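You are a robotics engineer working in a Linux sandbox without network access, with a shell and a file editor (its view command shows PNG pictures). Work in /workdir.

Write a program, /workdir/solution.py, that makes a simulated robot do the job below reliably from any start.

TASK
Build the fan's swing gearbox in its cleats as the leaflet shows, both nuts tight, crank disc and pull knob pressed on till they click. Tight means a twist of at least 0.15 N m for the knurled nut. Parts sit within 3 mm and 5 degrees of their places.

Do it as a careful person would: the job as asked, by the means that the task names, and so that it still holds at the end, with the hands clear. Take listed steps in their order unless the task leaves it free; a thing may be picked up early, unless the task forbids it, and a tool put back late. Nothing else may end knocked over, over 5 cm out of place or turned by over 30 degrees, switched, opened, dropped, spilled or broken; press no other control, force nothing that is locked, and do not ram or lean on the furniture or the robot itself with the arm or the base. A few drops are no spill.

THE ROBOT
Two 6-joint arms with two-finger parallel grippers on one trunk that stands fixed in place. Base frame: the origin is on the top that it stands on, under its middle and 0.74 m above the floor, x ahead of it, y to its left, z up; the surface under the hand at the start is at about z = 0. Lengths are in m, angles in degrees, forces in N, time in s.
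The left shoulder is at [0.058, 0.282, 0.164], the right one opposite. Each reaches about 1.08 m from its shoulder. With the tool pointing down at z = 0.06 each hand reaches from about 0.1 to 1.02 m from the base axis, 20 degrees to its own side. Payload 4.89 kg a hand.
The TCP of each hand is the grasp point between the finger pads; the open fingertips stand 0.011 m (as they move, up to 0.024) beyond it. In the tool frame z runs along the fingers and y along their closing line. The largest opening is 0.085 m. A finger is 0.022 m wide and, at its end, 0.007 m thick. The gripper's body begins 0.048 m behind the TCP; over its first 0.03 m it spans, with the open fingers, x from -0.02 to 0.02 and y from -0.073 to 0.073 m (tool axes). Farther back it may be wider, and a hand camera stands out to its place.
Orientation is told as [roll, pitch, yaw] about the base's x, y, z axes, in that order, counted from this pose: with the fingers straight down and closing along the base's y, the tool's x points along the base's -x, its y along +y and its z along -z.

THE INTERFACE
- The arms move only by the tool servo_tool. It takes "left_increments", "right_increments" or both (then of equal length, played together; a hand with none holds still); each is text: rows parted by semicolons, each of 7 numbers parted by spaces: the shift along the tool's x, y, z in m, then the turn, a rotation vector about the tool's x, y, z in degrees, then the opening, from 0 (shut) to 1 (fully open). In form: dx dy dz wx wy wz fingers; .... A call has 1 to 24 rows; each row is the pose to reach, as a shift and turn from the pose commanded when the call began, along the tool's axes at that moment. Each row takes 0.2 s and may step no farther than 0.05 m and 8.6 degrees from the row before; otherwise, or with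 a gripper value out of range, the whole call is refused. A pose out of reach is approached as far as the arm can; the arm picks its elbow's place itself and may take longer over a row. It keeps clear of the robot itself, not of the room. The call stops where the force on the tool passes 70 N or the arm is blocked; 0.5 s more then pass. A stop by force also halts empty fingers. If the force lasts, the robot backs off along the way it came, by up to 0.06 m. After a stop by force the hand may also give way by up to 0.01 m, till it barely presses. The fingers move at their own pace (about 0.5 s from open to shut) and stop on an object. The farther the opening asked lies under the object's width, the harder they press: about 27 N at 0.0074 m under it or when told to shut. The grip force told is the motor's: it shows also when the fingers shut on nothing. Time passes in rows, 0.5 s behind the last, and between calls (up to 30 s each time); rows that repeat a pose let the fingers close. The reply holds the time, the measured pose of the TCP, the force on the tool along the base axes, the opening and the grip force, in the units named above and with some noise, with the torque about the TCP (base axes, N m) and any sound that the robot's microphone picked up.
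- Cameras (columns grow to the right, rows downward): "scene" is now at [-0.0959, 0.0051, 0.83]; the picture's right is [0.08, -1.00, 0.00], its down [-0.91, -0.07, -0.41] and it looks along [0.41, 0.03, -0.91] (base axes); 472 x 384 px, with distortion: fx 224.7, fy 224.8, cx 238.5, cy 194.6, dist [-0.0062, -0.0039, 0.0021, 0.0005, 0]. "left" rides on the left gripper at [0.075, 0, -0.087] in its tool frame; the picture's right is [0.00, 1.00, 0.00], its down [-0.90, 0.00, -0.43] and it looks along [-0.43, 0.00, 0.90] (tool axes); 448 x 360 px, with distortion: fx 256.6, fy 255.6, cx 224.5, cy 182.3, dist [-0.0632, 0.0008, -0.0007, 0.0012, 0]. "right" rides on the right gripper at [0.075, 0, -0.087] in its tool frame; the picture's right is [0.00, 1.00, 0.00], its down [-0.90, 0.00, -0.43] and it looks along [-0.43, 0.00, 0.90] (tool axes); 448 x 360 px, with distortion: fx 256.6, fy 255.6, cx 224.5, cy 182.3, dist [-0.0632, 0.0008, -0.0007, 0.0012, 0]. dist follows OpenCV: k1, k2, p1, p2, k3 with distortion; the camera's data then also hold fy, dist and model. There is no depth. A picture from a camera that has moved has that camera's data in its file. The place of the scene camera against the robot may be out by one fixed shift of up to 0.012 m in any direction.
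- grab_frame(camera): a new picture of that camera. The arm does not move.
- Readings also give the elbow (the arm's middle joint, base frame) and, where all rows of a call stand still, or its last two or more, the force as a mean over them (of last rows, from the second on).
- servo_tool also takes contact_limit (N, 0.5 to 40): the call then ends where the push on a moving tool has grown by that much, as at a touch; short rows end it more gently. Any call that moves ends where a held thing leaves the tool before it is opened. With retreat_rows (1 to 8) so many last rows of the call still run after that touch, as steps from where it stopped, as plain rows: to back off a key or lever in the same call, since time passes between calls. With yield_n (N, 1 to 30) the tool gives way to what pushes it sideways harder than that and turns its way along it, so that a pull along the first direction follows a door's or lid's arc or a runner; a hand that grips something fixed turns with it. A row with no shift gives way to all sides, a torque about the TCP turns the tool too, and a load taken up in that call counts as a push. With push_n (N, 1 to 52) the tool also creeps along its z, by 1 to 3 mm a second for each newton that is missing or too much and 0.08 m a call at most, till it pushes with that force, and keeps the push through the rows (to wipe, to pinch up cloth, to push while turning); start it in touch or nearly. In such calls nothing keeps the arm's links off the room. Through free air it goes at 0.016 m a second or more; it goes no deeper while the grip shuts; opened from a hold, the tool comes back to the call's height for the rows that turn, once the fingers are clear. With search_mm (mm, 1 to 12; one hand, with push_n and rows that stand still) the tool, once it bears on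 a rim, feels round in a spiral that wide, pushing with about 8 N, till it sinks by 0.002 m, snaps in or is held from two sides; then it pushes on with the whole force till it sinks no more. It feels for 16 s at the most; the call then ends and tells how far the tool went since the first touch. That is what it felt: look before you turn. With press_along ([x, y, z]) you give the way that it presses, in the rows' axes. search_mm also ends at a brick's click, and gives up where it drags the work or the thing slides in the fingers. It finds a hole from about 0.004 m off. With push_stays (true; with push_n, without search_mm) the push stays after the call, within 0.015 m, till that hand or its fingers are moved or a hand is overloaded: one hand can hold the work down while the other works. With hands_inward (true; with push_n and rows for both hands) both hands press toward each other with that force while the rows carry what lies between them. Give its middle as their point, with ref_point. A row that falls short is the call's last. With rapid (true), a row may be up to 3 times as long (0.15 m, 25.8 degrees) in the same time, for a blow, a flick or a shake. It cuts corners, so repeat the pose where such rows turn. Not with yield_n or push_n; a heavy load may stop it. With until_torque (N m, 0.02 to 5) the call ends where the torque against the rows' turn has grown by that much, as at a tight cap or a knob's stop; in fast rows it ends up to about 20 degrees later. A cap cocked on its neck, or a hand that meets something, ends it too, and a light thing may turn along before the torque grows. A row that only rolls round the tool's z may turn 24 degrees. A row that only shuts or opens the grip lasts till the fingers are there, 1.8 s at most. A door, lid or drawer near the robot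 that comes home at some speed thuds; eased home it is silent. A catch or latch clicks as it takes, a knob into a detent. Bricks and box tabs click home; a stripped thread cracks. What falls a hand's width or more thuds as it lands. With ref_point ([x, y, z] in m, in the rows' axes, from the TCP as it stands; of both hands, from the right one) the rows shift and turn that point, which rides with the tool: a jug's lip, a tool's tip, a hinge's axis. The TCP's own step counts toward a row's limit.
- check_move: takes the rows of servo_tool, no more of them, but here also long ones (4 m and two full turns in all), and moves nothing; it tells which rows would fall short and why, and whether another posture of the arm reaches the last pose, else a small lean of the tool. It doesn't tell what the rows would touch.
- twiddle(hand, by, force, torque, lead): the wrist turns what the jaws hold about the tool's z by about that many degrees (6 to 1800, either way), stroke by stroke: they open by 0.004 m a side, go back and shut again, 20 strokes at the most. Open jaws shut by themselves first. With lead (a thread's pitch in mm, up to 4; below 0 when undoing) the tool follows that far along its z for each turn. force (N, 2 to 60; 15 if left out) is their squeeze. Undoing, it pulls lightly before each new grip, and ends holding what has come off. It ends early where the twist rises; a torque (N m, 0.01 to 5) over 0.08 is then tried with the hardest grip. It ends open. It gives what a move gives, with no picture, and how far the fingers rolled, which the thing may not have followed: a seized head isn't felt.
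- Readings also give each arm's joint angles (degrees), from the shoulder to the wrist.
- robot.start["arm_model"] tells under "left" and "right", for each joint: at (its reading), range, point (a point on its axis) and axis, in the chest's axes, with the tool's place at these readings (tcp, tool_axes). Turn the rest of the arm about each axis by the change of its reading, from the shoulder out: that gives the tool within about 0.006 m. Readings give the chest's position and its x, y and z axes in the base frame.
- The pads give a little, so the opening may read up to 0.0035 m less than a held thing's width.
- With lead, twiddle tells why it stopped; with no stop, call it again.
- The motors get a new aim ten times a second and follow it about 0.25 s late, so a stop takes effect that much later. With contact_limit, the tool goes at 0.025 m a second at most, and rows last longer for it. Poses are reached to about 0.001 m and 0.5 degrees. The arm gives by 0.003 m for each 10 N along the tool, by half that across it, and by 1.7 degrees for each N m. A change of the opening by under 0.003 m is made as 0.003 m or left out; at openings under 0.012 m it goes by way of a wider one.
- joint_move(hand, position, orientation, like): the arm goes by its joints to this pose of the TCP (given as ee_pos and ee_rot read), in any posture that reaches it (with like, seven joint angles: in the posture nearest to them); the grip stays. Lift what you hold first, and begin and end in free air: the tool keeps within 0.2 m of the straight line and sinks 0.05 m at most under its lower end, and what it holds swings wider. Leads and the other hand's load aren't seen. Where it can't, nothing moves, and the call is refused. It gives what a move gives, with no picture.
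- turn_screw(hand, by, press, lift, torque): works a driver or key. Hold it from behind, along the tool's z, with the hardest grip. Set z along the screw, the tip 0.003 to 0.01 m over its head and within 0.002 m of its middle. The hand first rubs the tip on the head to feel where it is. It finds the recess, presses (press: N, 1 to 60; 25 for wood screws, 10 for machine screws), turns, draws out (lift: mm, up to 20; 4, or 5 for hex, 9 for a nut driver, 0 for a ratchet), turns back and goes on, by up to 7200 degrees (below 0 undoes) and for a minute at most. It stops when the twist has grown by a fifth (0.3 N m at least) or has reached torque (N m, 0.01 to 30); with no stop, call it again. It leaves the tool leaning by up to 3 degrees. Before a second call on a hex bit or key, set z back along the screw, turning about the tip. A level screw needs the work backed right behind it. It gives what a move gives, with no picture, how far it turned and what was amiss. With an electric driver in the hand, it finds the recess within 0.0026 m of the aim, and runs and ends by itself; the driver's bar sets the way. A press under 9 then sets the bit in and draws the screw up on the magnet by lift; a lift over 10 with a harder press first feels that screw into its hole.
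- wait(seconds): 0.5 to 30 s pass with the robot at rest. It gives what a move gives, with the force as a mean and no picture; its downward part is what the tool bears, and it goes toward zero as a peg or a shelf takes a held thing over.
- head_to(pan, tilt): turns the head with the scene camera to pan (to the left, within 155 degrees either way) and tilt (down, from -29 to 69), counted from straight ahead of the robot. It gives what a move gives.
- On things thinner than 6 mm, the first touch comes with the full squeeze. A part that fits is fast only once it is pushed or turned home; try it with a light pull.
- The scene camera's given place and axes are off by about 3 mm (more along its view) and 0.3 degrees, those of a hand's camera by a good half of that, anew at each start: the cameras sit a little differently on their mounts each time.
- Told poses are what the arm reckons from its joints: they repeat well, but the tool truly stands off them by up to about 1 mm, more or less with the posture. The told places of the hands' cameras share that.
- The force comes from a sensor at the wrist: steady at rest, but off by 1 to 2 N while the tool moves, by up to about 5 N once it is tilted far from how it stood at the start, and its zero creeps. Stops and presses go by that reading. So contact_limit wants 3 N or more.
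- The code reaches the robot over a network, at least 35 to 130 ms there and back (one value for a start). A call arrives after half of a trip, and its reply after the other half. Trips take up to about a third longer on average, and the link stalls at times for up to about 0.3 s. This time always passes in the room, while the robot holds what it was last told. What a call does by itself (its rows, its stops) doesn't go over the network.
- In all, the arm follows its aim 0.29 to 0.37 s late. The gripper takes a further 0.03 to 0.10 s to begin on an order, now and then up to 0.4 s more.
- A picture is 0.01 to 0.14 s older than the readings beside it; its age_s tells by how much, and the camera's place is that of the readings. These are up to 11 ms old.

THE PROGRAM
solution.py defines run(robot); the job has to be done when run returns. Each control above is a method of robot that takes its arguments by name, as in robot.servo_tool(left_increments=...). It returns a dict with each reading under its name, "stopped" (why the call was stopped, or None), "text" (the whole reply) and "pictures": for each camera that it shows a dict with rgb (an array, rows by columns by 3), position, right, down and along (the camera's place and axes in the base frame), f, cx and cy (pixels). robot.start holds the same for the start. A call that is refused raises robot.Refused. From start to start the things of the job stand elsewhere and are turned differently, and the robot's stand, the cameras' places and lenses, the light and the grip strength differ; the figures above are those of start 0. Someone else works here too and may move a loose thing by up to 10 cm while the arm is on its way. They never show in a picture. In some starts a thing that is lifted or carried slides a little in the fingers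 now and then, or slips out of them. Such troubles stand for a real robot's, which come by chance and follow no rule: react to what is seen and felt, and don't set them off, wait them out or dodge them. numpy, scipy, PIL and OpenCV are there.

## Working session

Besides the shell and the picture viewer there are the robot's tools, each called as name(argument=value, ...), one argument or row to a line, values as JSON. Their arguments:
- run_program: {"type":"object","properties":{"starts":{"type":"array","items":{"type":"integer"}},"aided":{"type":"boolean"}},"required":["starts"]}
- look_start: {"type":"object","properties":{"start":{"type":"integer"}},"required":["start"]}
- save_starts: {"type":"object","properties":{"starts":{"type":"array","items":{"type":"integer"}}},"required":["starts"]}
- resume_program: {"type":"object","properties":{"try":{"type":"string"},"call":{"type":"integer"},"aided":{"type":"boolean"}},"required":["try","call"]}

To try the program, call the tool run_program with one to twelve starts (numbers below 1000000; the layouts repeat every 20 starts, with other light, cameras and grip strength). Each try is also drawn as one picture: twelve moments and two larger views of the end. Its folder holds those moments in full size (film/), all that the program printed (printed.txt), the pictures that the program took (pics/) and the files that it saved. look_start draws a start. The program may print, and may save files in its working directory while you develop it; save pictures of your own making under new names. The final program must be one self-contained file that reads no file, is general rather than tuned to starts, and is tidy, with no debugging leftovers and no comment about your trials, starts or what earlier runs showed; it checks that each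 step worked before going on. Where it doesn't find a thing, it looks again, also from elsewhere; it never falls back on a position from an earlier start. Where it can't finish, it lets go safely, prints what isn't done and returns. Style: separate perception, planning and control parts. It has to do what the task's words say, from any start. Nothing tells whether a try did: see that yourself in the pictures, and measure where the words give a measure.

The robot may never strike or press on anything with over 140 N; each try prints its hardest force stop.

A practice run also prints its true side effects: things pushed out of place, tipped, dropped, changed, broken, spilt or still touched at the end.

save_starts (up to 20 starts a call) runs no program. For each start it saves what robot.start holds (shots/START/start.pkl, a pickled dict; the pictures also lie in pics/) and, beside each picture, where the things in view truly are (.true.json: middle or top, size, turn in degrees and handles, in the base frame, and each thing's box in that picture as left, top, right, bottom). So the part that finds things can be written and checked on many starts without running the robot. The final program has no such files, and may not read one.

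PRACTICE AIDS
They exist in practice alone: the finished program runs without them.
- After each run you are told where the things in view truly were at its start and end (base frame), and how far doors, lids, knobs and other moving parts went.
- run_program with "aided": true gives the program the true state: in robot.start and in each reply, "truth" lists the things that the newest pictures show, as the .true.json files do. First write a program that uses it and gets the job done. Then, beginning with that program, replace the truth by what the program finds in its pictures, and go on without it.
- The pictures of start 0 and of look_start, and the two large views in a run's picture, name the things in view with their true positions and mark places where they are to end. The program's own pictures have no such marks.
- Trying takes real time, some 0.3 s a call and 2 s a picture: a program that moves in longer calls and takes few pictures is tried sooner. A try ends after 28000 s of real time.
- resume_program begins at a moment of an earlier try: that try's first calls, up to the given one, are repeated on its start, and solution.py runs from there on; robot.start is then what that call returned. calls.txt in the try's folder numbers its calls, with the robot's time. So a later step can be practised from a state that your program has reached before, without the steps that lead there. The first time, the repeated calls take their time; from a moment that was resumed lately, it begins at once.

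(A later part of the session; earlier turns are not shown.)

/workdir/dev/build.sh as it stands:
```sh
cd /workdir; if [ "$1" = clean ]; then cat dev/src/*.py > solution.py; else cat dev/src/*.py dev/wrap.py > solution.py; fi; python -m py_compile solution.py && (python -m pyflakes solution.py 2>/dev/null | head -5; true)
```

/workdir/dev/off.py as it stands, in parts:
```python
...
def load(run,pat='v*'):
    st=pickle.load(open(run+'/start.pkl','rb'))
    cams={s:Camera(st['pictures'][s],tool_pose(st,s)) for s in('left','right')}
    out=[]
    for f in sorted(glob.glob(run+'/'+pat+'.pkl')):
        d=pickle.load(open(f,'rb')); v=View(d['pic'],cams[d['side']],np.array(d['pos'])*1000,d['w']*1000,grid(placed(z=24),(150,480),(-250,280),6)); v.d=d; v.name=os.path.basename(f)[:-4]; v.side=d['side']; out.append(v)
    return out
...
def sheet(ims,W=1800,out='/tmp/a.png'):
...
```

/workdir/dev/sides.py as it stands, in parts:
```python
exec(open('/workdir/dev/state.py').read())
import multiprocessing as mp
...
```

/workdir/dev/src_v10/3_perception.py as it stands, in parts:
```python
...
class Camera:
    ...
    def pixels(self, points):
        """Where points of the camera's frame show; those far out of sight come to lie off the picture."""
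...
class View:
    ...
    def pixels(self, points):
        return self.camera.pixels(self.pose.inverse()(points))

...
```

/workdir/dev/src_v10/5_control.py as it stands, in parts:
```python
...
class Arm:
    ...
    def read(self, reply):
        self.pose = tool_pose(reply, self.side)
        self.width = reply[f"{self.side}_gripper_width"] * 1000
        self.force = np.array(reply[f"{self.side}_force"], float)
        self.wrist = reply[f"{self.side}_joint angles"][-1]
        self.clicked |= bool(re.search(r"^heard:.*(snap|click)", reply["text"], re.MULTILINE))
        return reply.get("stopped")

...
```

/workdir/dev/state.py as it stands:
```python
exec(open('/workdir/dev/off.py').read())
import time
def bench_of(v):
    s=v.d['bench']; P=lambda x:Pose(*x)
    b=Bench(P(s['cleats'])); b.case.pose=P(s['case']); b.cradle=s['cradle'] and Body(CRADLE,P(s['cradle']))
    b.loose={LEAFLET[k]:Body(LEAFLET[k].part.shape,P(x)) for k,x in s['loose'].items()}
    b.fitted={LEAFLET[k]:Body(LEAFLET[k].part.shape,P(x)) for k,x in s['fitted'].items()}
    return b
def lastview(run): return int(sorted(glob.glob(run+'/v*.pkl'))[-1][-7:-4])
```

```bash
cd /workdir; python dev/odd.py runs/043_start{122,123,125,129,132} | cut -c1-190; grep -h "misfit worm wheel\|confirm worm wheel" runs/043_*/log.txt | cut -c1-130; grep -h "misfit" runs/043_start129/log.txt | cut -c1-130
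```

```text
== runs/043_start122
 400 v075    >> servo_tool 325 ['stopped in row 6 (left hand): the held thing left the tool; the commanded pose is now the measured one']
 400 v075 lower False call 325
 404 v075 put_aside None call 328
 414 v078 misfit worm wheel None case [ 0.3 -0.1] 0.1
 425 v082 misfit worm wheel None case [ 0.2 -0.2] 0.1
 436 v086   perched worm wheel [ 278.1 -265.8   42.8] tilt 158 yaw 64 e0.00 m1.00 merit 0.00 0 False
 436 v086 discover {'wheel5': [228, 257]} gone []
 462 v089   perched worm wheel [228.8 256.5  31.8] tilt 5 yaw -30 e0.74 m1.92 merit 2.32 1 False
 909 v135    >> servo_tool 605 ['stopped in row 10 (right hand): the held thing left the tool; the commanded pose is now the measured one']
 909 v135 lower False call 605
 912 v135 put_aside None call 608
 922 v138 misfit knurled nut None case [-0.6 -0.4] -0.1
 934 v142 misfit knurled nut None case [-0.6 -0.5] -0.2
 945 v146   perched knurled nut [208.5 177.2  33.9] tilt 131 yaw 132 e0.00 m1.00 merit 0.00 0 False
 945 v146 discover {'nut9': [272, -186]} gone []
 978 v149   perched knurled nut [ 272.8 -186.    29.8] tilt 3 yaw -21 e0.81 m2.14 merit 2.51 1 False
1257 v164   load d [-0.3  0.  -0. ] [-0.6  0.   0. ] e0.43 est [ 217.5 -110.    23.8] yaw -89.7 tilt 0.6
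1307 v169 press_on_top True call 779
== runs/043_start123
 471 v074    >> servo_tool 613 ['stopped in row 9 (left hand): the held thing left the tool; the commanded pose is now the measured one']
 471 v074 set_down False call 613
 474 v074 put_aside None call 616
 474 v074 rearrange None call 616
 484 v077 misfit worm wheel None case [ 0.2 -0.1] 0.1
 496 v081 misfit worm wheel None case [ 0.2 -0.1] 0.1
 508 v085   perched worm wheel [ 208.9 -251.    41.3] tilt 40 yaw -66 e0.00 m1.00 merit 0.00 0 False
 508 v085 discover {'wheel5': [192, 221]} gone []
 537 v088   perched worm wheel [192.  221.1  31.3] tilt 4 yaw -34 e0.79 m1.97 merit 2.36 1 False
1048 v133 rearrange None call 1199
1335 v151   load d [-0.3 -0.  -0. ] [0.3 0.  0. ] e0.43 est [ 167.5 -109.9   24.1] yaw -90.1 tilt 0.4
== runs/043_start125
 168 v026   slid True 0.00 m0.29 est [190.8  47.1  54.5] yaw 89.9 tilt 0.1
 478 v074 rearrange None call 617
1012 v121 rearrange None call 1137
1286 v131    >> twiddle 1200 ['fingers rolled: 446.0']
1368 v131    >> twiddle 1204 ['fingers rolled: 565.0']
== runs/043_start129
 886 v117 rearrange None call 818
1213 v143 confirm pull knob 3 None
1228 v148 discover {} gone []
1247 v153 discover {'knob11': [274, -153]} gone []
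1259 v156 confirm pull knob 3 None
1275 v161   perched pull knob [263.2 -86.6  61.7] tilt 13 yaw 87 e0.33 m1.31 merit 1.61 0 True
1275 v161 discover {'knob11': [256, -183, 82]} gone []
1310 v164   perched pull knob [ 267.  -172.9   33. ] tilt 83 yaw 69 e0.70 m2.06 merit 2.50 1 False
1370 v166 rearrange None call 1056
1381 v169   perched pull knob [330.2 -98.   39.4] tilt 0 yaw 70 e0.83 m2.24 merit 2.68 1 False
== runs/043_start132
 487 v083 take False clutch ring yaw -90 -> -90 lean 0 -> 0 hold [ 3.5  0.  25.8] grip 19.8/5.8 sp 12 cost 5.8 w 31.6 call 368
 487 v083 put_aside None call 368
 497 v086 confirm clutch ring 3 None
 497 v086 discover {'ring6': [252, 155]} gone []
 938 v124 rearrange None call 838
 409 v072 confirm worm wheel 3 [217.1 220.   24.1] yaw 0.0 tilt 0.0 e0.75 c0.79 b0.85
 459 v079 misfit worm wheel [0.3 0.3 0. ] 0.1deg e0.73 c0.73 case [0.2 0.4] -0.0 
 439 v077 confirm worm wheel 3 [217.1 320.6  24.7] yaw 0.0 tilt 0.0 e0.52 c0.72 b0.89
 490 v082 confirm worm wheel 3 [328.3 144.7  24.7] yaw 0.0 tilt 0.0 e0.62 c0.79 b0.86
 532 v089 misfit worm wheel [0.3 0.5 0. ] 0.5deg e0.64 c0.71 case [-0.1  0.4] 0.1 
 380 v072 confirm worm wheel 3 [217.8 269.7  24.2] yaw 0.0 tilt 0.0 e0.72 c0.77 b0.83
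 414 v078 misfit worm wheel None case [ 0.3 -0.1] 0.1 
 425 v082 misfit worm wheel None case [ 0.2 -0.2] 0.1 
 462 v089 confirm worm wheel 3 [228.4 257.   24.1] yaw 0.0 tilt 0.0 e0.73 c0.81 b0.84
 526 v096 misfit worm wheel [0.3 0.3 0.1] 0.8deg e0.75 c0.71 case [ 0.3 -0.1] 0.1 
 418 v072 confirm worm wheel 3 [166.9 269.8  23.8] yaw 0.0 tilt 0.0 e0.71 c0.68 b0.92
 484 v077 misfit worm wheel None case [ 0.2 -0.1] 0.1 
 496 v081 misfit worm wheel None case [ 0.2 -0.1] 0.1 
 537 v088 confirm worm wheel 3 [191.7 221.3  23.8] yaw 0.0 tilt 0.0 e0.77 c0.79 b0.86
 603 v095 misfit worm wheel [-0.2  0.6  0. ] 0.7deg e0.75 c0.74 case [ 0.1 -0.1] 0.1 
 413 v072 confirm worm wheel 3 [216.8 220.7  23.9] yaw 0.0 tilt 0.0 e0.74 c0.77 b0.87
 464 v079 misfit worm wheel [ 0.5 -0.3  0.2] 1.2deg e0.70 c0.76 case [0.2 0. ] -0.1 
 414 v072 confirm worm wheel 3 [166.9 269.9  23.7] yaw -0.0 tilt 0.0 e0.69 c0.69 b0.91
 487 v077 confirm worm wheel 3 [277.   94.4  23.7] yaw 0.0 tilt 0.0 e0.76 c0.77 b0.87
 538 v084 misfit worm wheel [0.4 0.3 0. ] 0.9deg e0.75 c0.72 case [-0.1  0.1] -0.0 
 415 v072 confirm worm wheel 3 [216.7 219.6  24.2] yaw 0.0 tilt 0.0 e0.69 c0.79 b0.85
 465 v079 misfit worm wheel [-0.1 -0.4  0. ] 0.8deg e0.67 c0.70 case [-0.1 -0.6] 0.1 
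 416 v072 confirm worm wheel 3 [252.8 165.3  24.2] yaw 0.0 tilt 0.0 e0.61 c0.76 b0.84
 461 v079 misfit worm wheel [ 0.2 -0.6  0.3] 0.7deg e0.62 c0.68 case [ 0.3 -0. ] -0.1 
 396 v072 confirm worm wheel 3 [216.6 220.3  23.6] yaw -0.0 tilt 0.0 e0.78 c0.74 b0.85
 448 v079 misfit worm wheel [-0.1 -0.2  0. ] 0.8deg e0.76 c0.72 case [0.  0.3] -0.1 
 398 v072 confirm worm wheel 3 [217.1 220.   24.2] yaw 0.0 tilt 0.0 e0.69 c0.78 b0.86
 446 v079 misfit worm wheel [ 0.2 -0.3  0. ] 0.9deg e0.68 c0.78 case [ 0.3 -0.1] 0.1 
 408 v072 confirm worm wheel 3 [216.9 219.6  24.4] yaw 0.0 tilt 0.0 e0.67 c0.77 b0.86
 461 v079 misfit worm wheel [0.4 0.4 0. ] 0.8deg e0.66 c0.75 case [ 0.5 -0.3] 0.2 
 408 v072 confirm worm wheel 3 [216.7 220.5  23.5] yaw 0.0 tilt 0.0 e0.64 c0.79 b0.83
 458 v079 misfit worm wheel [ 0.1 -0.1  0. ] 0.5deg e0.66 c0.73 case [0.1 0.1] 0.0 
 184 v029 misfit worm shaft [-0.4 -0.2  0.4] 0.3deg e0.79 c0.60 case [0.1 0.1] -0.0 
 235 v039 misfit bearing block [-0.2  0.6  0.2] 0.2deg e0.77 c0.79 case [0.2 0.4] -0.1 
 285 v049 misfit bearing block [-0.4  0.2  0.4] 0.3deg e0.76 c0.74 case [0.2 0.2] -0.1 
 338 v059 misfit large crank gear [-0.  0.  0.] 0.3deg e0.77 c0.92 case [0.2 0.4] -0.1 
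 387 v069 misfit pinion spindle [0.2 0.  0. ] 0.7deg e0.76 c0.74 case [0.1 0.1] -0.1 
 448 v079 misfit worm wheel [-0.1 -0.2  0. ] 0.8deg e0.76 c0.72 case [0.  0.3] -0.1 
 510 v089 misfit clutch ring [-0.5 -0.2  0. ] 0.6deg e0.62 c0.65 case [0.2 0.3] -0.1 
 571 v099 misfit cover [ 0.1 -0.   0.6] 0.1deg e0.80 c0.73 case [ 0.1 -0.2] -0.0 
 626 v109 misfit knurled nut [-0.1  0.3  5.1] 0.9deg e0.77 c0.82 case [-0.4 -0.4] -0.5 
 816 v112 misfit knurled nut [0.2 0.3 0. ] 0.7deg e0.80 c0.83 case [-0.2 -0.4] -0.6 
 942 v127 misfit knurled nut [0.1 0.5 4.7] 0.5deg e0.75 c0.68 case [-0.4 -1. ] 0.0 
1146 v130 misfit knurled nut [0.2 0.3 0.3] 0.5deg e0.78 c0.68 case [ 0.2 -0.5] -0.4 
1204 v140 misfit crank disc [0.6 0.4 0. ] 0.4deg e0.78 c0.69 case [-0.2 -0.5] -0.4 
1450 v176 misfit pull knob [0.  0.5 0. ] 0.3deg e0.73 c0.60 case [-0.2 -0.4] -0.3 
```

View /workdir/runs/043_start129/film.png

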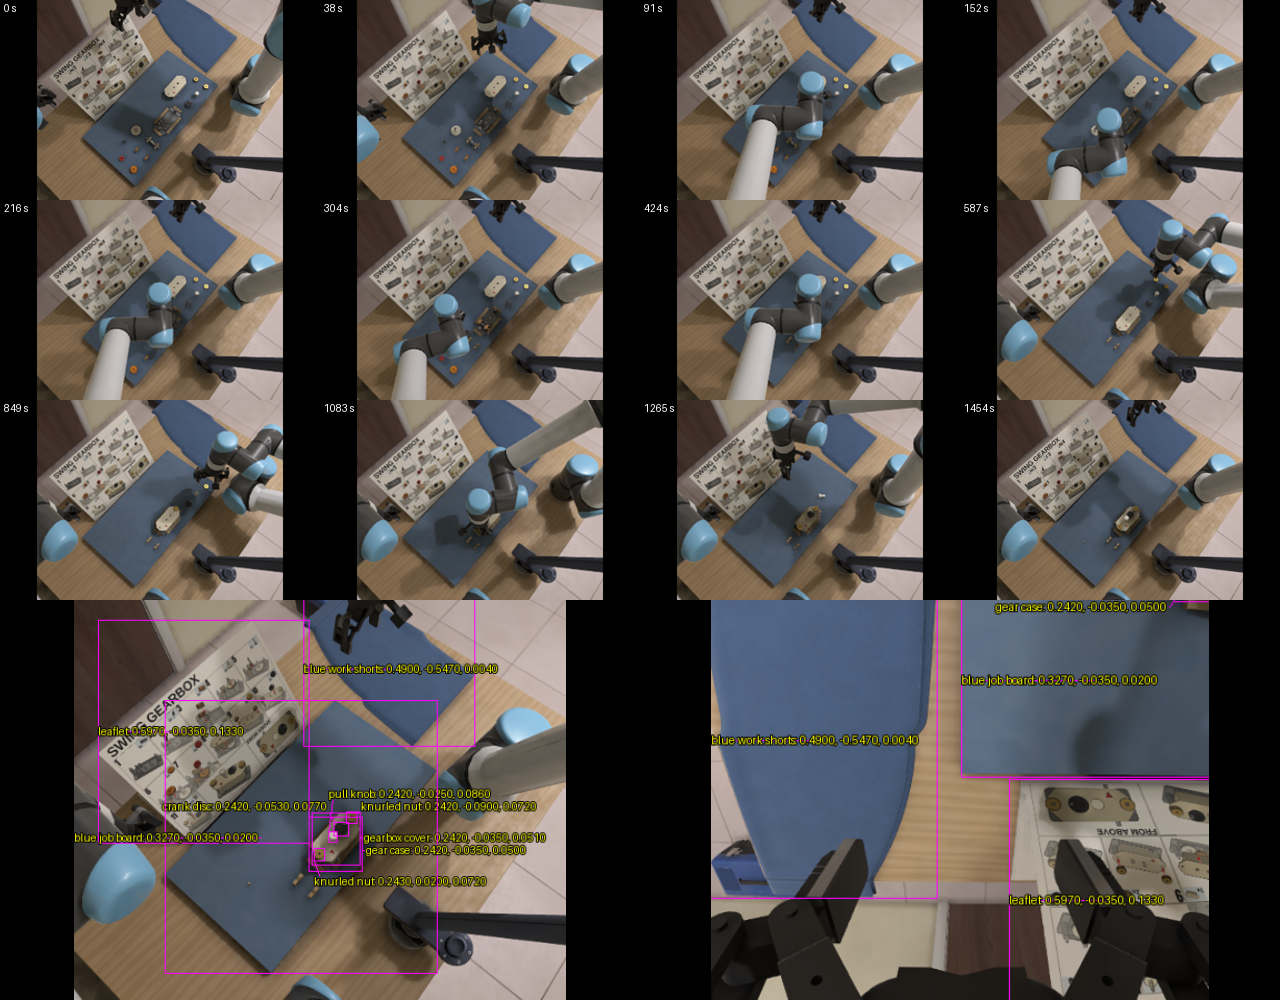

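```bash
cd /workdir && sed -n '/^ 816/,$p' runs/043_start129/log.txt | cut -c1-170 | head -50; cat > /tmp/w.py <<'EOF'
exec(open('/workdir/dev/state.py').read())
run='runs/043_start129'
ims=[]
for k in list(range(113,118))+[118,119,120]+list(range(131,137))+list(range(141,144)):
    v=load(run,'v%03d'%k)[0]
    im=v.d['pic']['rgb'][:,:,::-1].copy()
    uv=v.pixels(np.array([[217,-220,40.]]))[0].astype(int); cv2.circle(im,tuple(int(x) for x in uv),22,(0,255,0),1)
    im=im[::-1,::-1].copy(); im=cv2.resize(im,None,fx=.72,fy=.72,interpolation=cv2.INTER_AREA)
    cv2.putText(im,'%d t%d'%(k,v.d['t']),(4,16),0,.55,(0,255,255),1)
    ims.append(im)
sheet(ims,1950)
EOF
OMP_NUM_THREADS=1 python /tmp/w.py
```

```text
 816 v112 misfit knurled nut [0.2 0.3 0. ] 0.7deg e0.80 c0.83 case [-0.2 -0.4] -0.6 
 816 v112 built knurled nut call 525
 826 v115 confirm knurled nut 3 [ 206.9 -285.1   24. ] yaw 0.0 tilt 0.0 e0.82 c0.82 b0.99
 869 v117   load d [ 0.2 -0.  -0. ] [ 0. -0.  0.] e0.77 est [ 206.8 -285.    24.1] yaw 0.0 tilt 0.1 
 872 v117 take True knurled nut yaw -0 -> -0 lean 15 -> 15 hold [-2.1  0.  27.6] grip 22.7/8 sp 12 cost 1.5 w 22.7 call 811
 886 v117 rearrange None call 818
 896 v120 confirm knurled nut 3 [ 325.5 -112.3   24. ] yaw 0.0 tilt 0.0 e0.86 c0.76 b0.99
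 911 v122   load d [-0.1  0.   0. ] [-0.2  0.   0. ] e0.85 est [ 325.6 -112.2   24. ] yaw 0.0 tilt 0.2 
 914 v122 take True knurled nut yaw 0 -> 0 lean 0 -> 0 hold [ 0.   0.  27.8] grip 22.7/8 sp 12 cost 0.8 w 23.0 call 842
 914 v123   slid True 0.00 m0.90 est [ 325.2 -112.3   51. ] yaw 0.0 tilt 0.2 
 919 v124   slid True -0.22 m0.76 est [241.6  19.5  86. ] yaw -0.0 tilt 0.1 
 928 v124   descend False foot [-54.7  -0.2  46.3] F [-0.1  0.6  3.6]
 942 v127 misfit knurled nut [0.1 0.5 4.7] 0.5deg e0.75 c0.68 case [-0.4 -1. ] 0.0 
1014 v127    >> twiddle 874 ['fingers rolled: 1000.0']
1083 v127    >> twiddle 879 ['fingers rolled: 1000.0']
1128 v127    >> twiddle 886 ['fingers rolled: 201.0', 'stopped: the twist at the wrist rose to the torque asked for']
1146 v130 misfit knurled nut [0.2 0.3 0.3] 0.5deg e0.78 c0.68 case [ 0.2 -0.5] -0.4 
1146 v130 built knurled nut call 901
1154 v133 confirm crank disc 3 [ 217.3 -160.1   23.9] yaw -89.7 tilt 0.0 e0.78 c0.81 b1.00
1171 v135   load d [-0.5  0.  -0. ] [0.5 0.  0. ] e0.50 est [ 217.8 -159.9   23.8] yaw -89.7 tilt 0.5 
1174 v135 take True crank disc yaw 60 -> 59 lean 0 -> 0 hold [ 0.   0.  30.4] grip 29.4/11 sp 12 cost 1.0 w 30.1 call 928
1174 v136   slid True -0.22 m0.74 est [ 217.6 -159.9   50.9] yaw -89.8 tilt 0.5 
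1179 v137   slid True 0.00 m0.79 est [241.3 -53.6  86.3] yaw -90.3 tilt 0.2 
1184 v137   descend False foot [17.6 -0.5 42.6] F [-0.5  1.   2.6]
1190 v137    >> servo_tool 938 ['heard: snap']
1204 v140 misfit crank disc [0.6 0.4 0. ] 0.4deg e0.78 c0.69 case [-0.2 -0.5] -0.4 
1204 v140 built crank disc call 952
1213 v143 confirm pull knob 3 None
1228 v148 discover {} gone []
1247 v153 discover {'knob11': [274, -153]} gone []
1259 v156 confirm pull knob 3 None
1275 v161   perched pull knob [263.2 -86.6  61.7] tilt 13 yaw 87 e0.33 m1.31 merit 1.61 0 True 
1275 v161 discover {'knob11': [256, -183, 82]} gone []
1310 v164   perched pull knob [ 267.  -172.9   33. ] tilt 83 yaw 69 e0.70 m2.06 merit 2.50 1 False 
1310 v164 confirm pull knob 3 [ 256.4 -182.9   30.3] yaw 43.3 tilt 81.5 e0.67 c0.95 b0.99
1352 v166   load d [ 0.2 -0.  -0. ] [ 0.1 -0.   0. ] e0.85 est [ 256.7 -183.    30.3] yaw 43.3 tilt 81.6 
1355 v166 take True pull knob yaw -133 -> -90 lean 18 -> 71 hold [-22.7   0.   30.2] grip 18.9/24 sp 12 cost 4.8 w 18.2 call 1049
1370 v166 rearrange None call 1056
1381 v169   perched pull knob [330.2 -98.   39.4] tilt 0 yaw 70 e0.83 m2.24 merit 2.68 1 False 
1381 v169 confirm pull knob 3 [330.3 -98.   24.1] yaw 0.0 tilt 0.0 e0.82 c0.98 b1.00
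1417 v171   load d [ 0.1 -0.1 -0. ] [0.2 0.  0. ] e0.64 est [330.2 -97.9  24.2] yaw 0.0 tilt 0.2 
1420 v171 take True pull knob yaw 0 -> 0 lean 0 -> 0 hold [ 0.  0. 44.] grip 18.9/24 sp 12 cost 0.0 w 18.9 call 1081
1420 v172   slid True 0.00 m0.74 est [330.1 -97.7  50.4] yaw 0.0 tilt 0.2 
1424 v173   slid True 0.00 m0.57 est [241.  -25.1  90.9] yaw -0.0 tilt 0.2 
1431 v173   descend False foot [-10.4   0.9  47.4] F [-0.1  0.5  3.1]
1434 v173    >> servo_tool 1091 ['heard: snap']
1450 v176 misfit pull knob [0.  0.5 0. ] 0.3deg e0.73 c0.60 case [-0.2 -0.4] -0.3 
1450 v176 built pull knob call 1105
1454 v176 worm shaft, bearing block, bearing block, large crank gear, pinion spindle, worm wheel, clutch ring, cover, knurled nut, knurled nut, crank disc, pull knob, The
```

View /tmp/a.png

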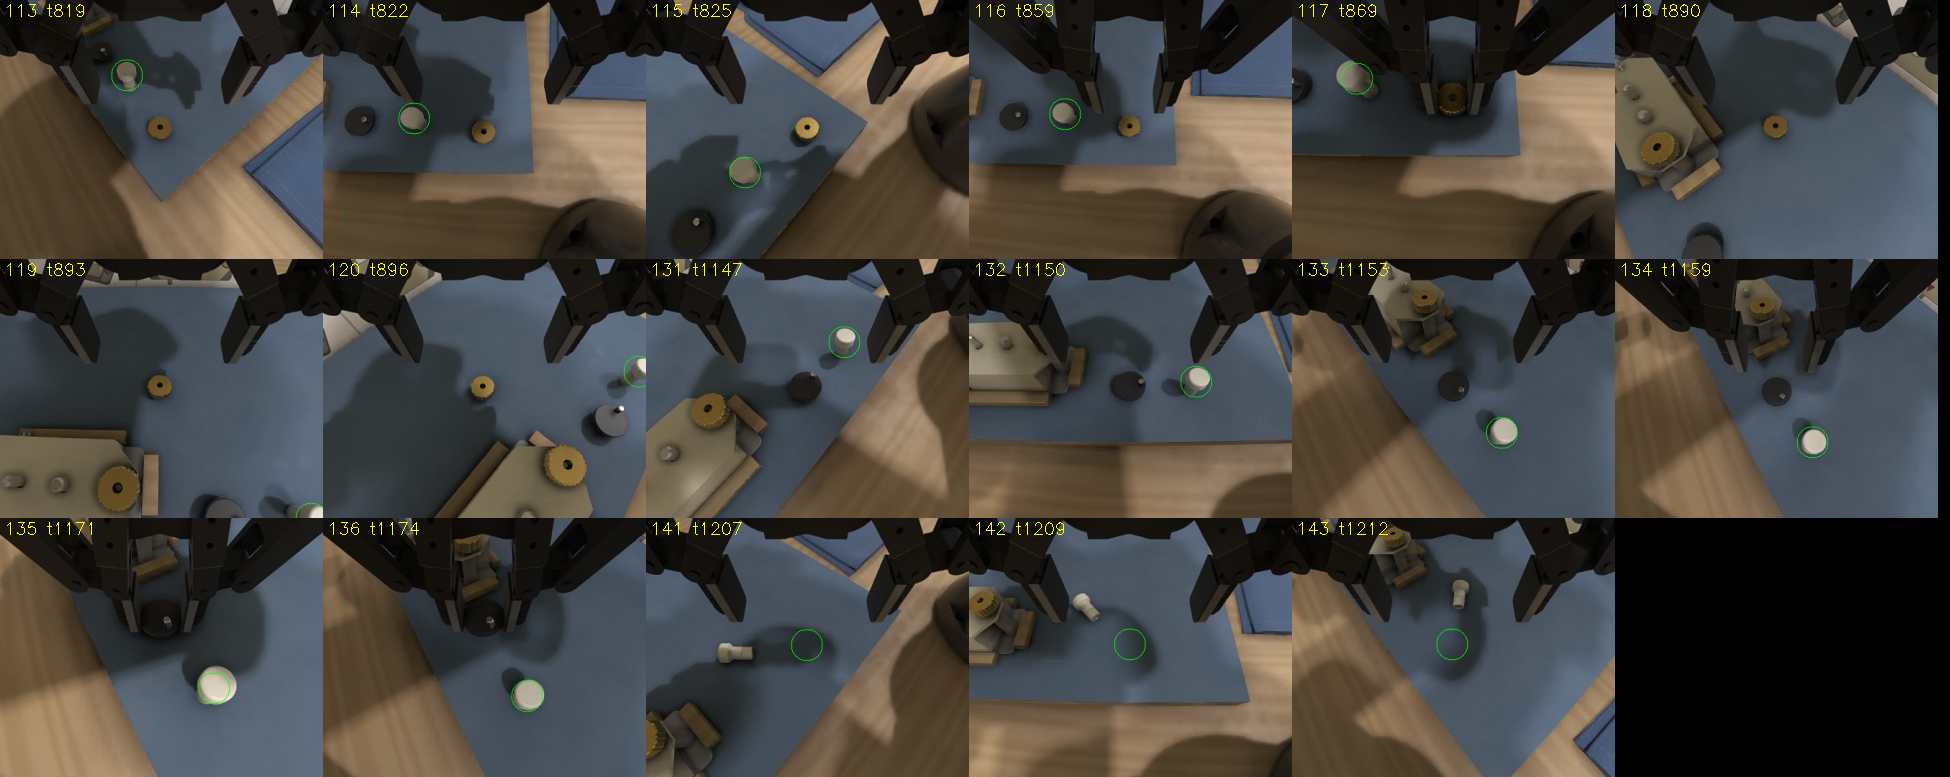

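```bash
cd /workdir && sh dev/build.sh clean && cp solution.py dev/final_v10.py && wc -l solution.py && awk 'length>120' solution.py; grep -n -i "open(\|pickle\|truth\|debug\|trial\|earlier\|TODO\|print(" solution.py; python -m pyflakes solution.py
```

```text
1918 solution.py
1143:def footprint(points, spacing):
1153:    things = footprint(np.vstack([body.pose(body.shape.skin) for body in bench.bodies()]), 6)
1154:    over = KDTree((things[:, None] - footprint(load.pose(load.shape.skin) - load.centre, 12)).reshape(-1, 2))
1900:            print(f"{step.part.name}: fitted")
1916:            print(f"Stopped: {trouble}.")
1918:    print("Not done: " + ", ".join(left) + "." if left else "The gearbox is built.")
python3.13: No module named pyflakes
```

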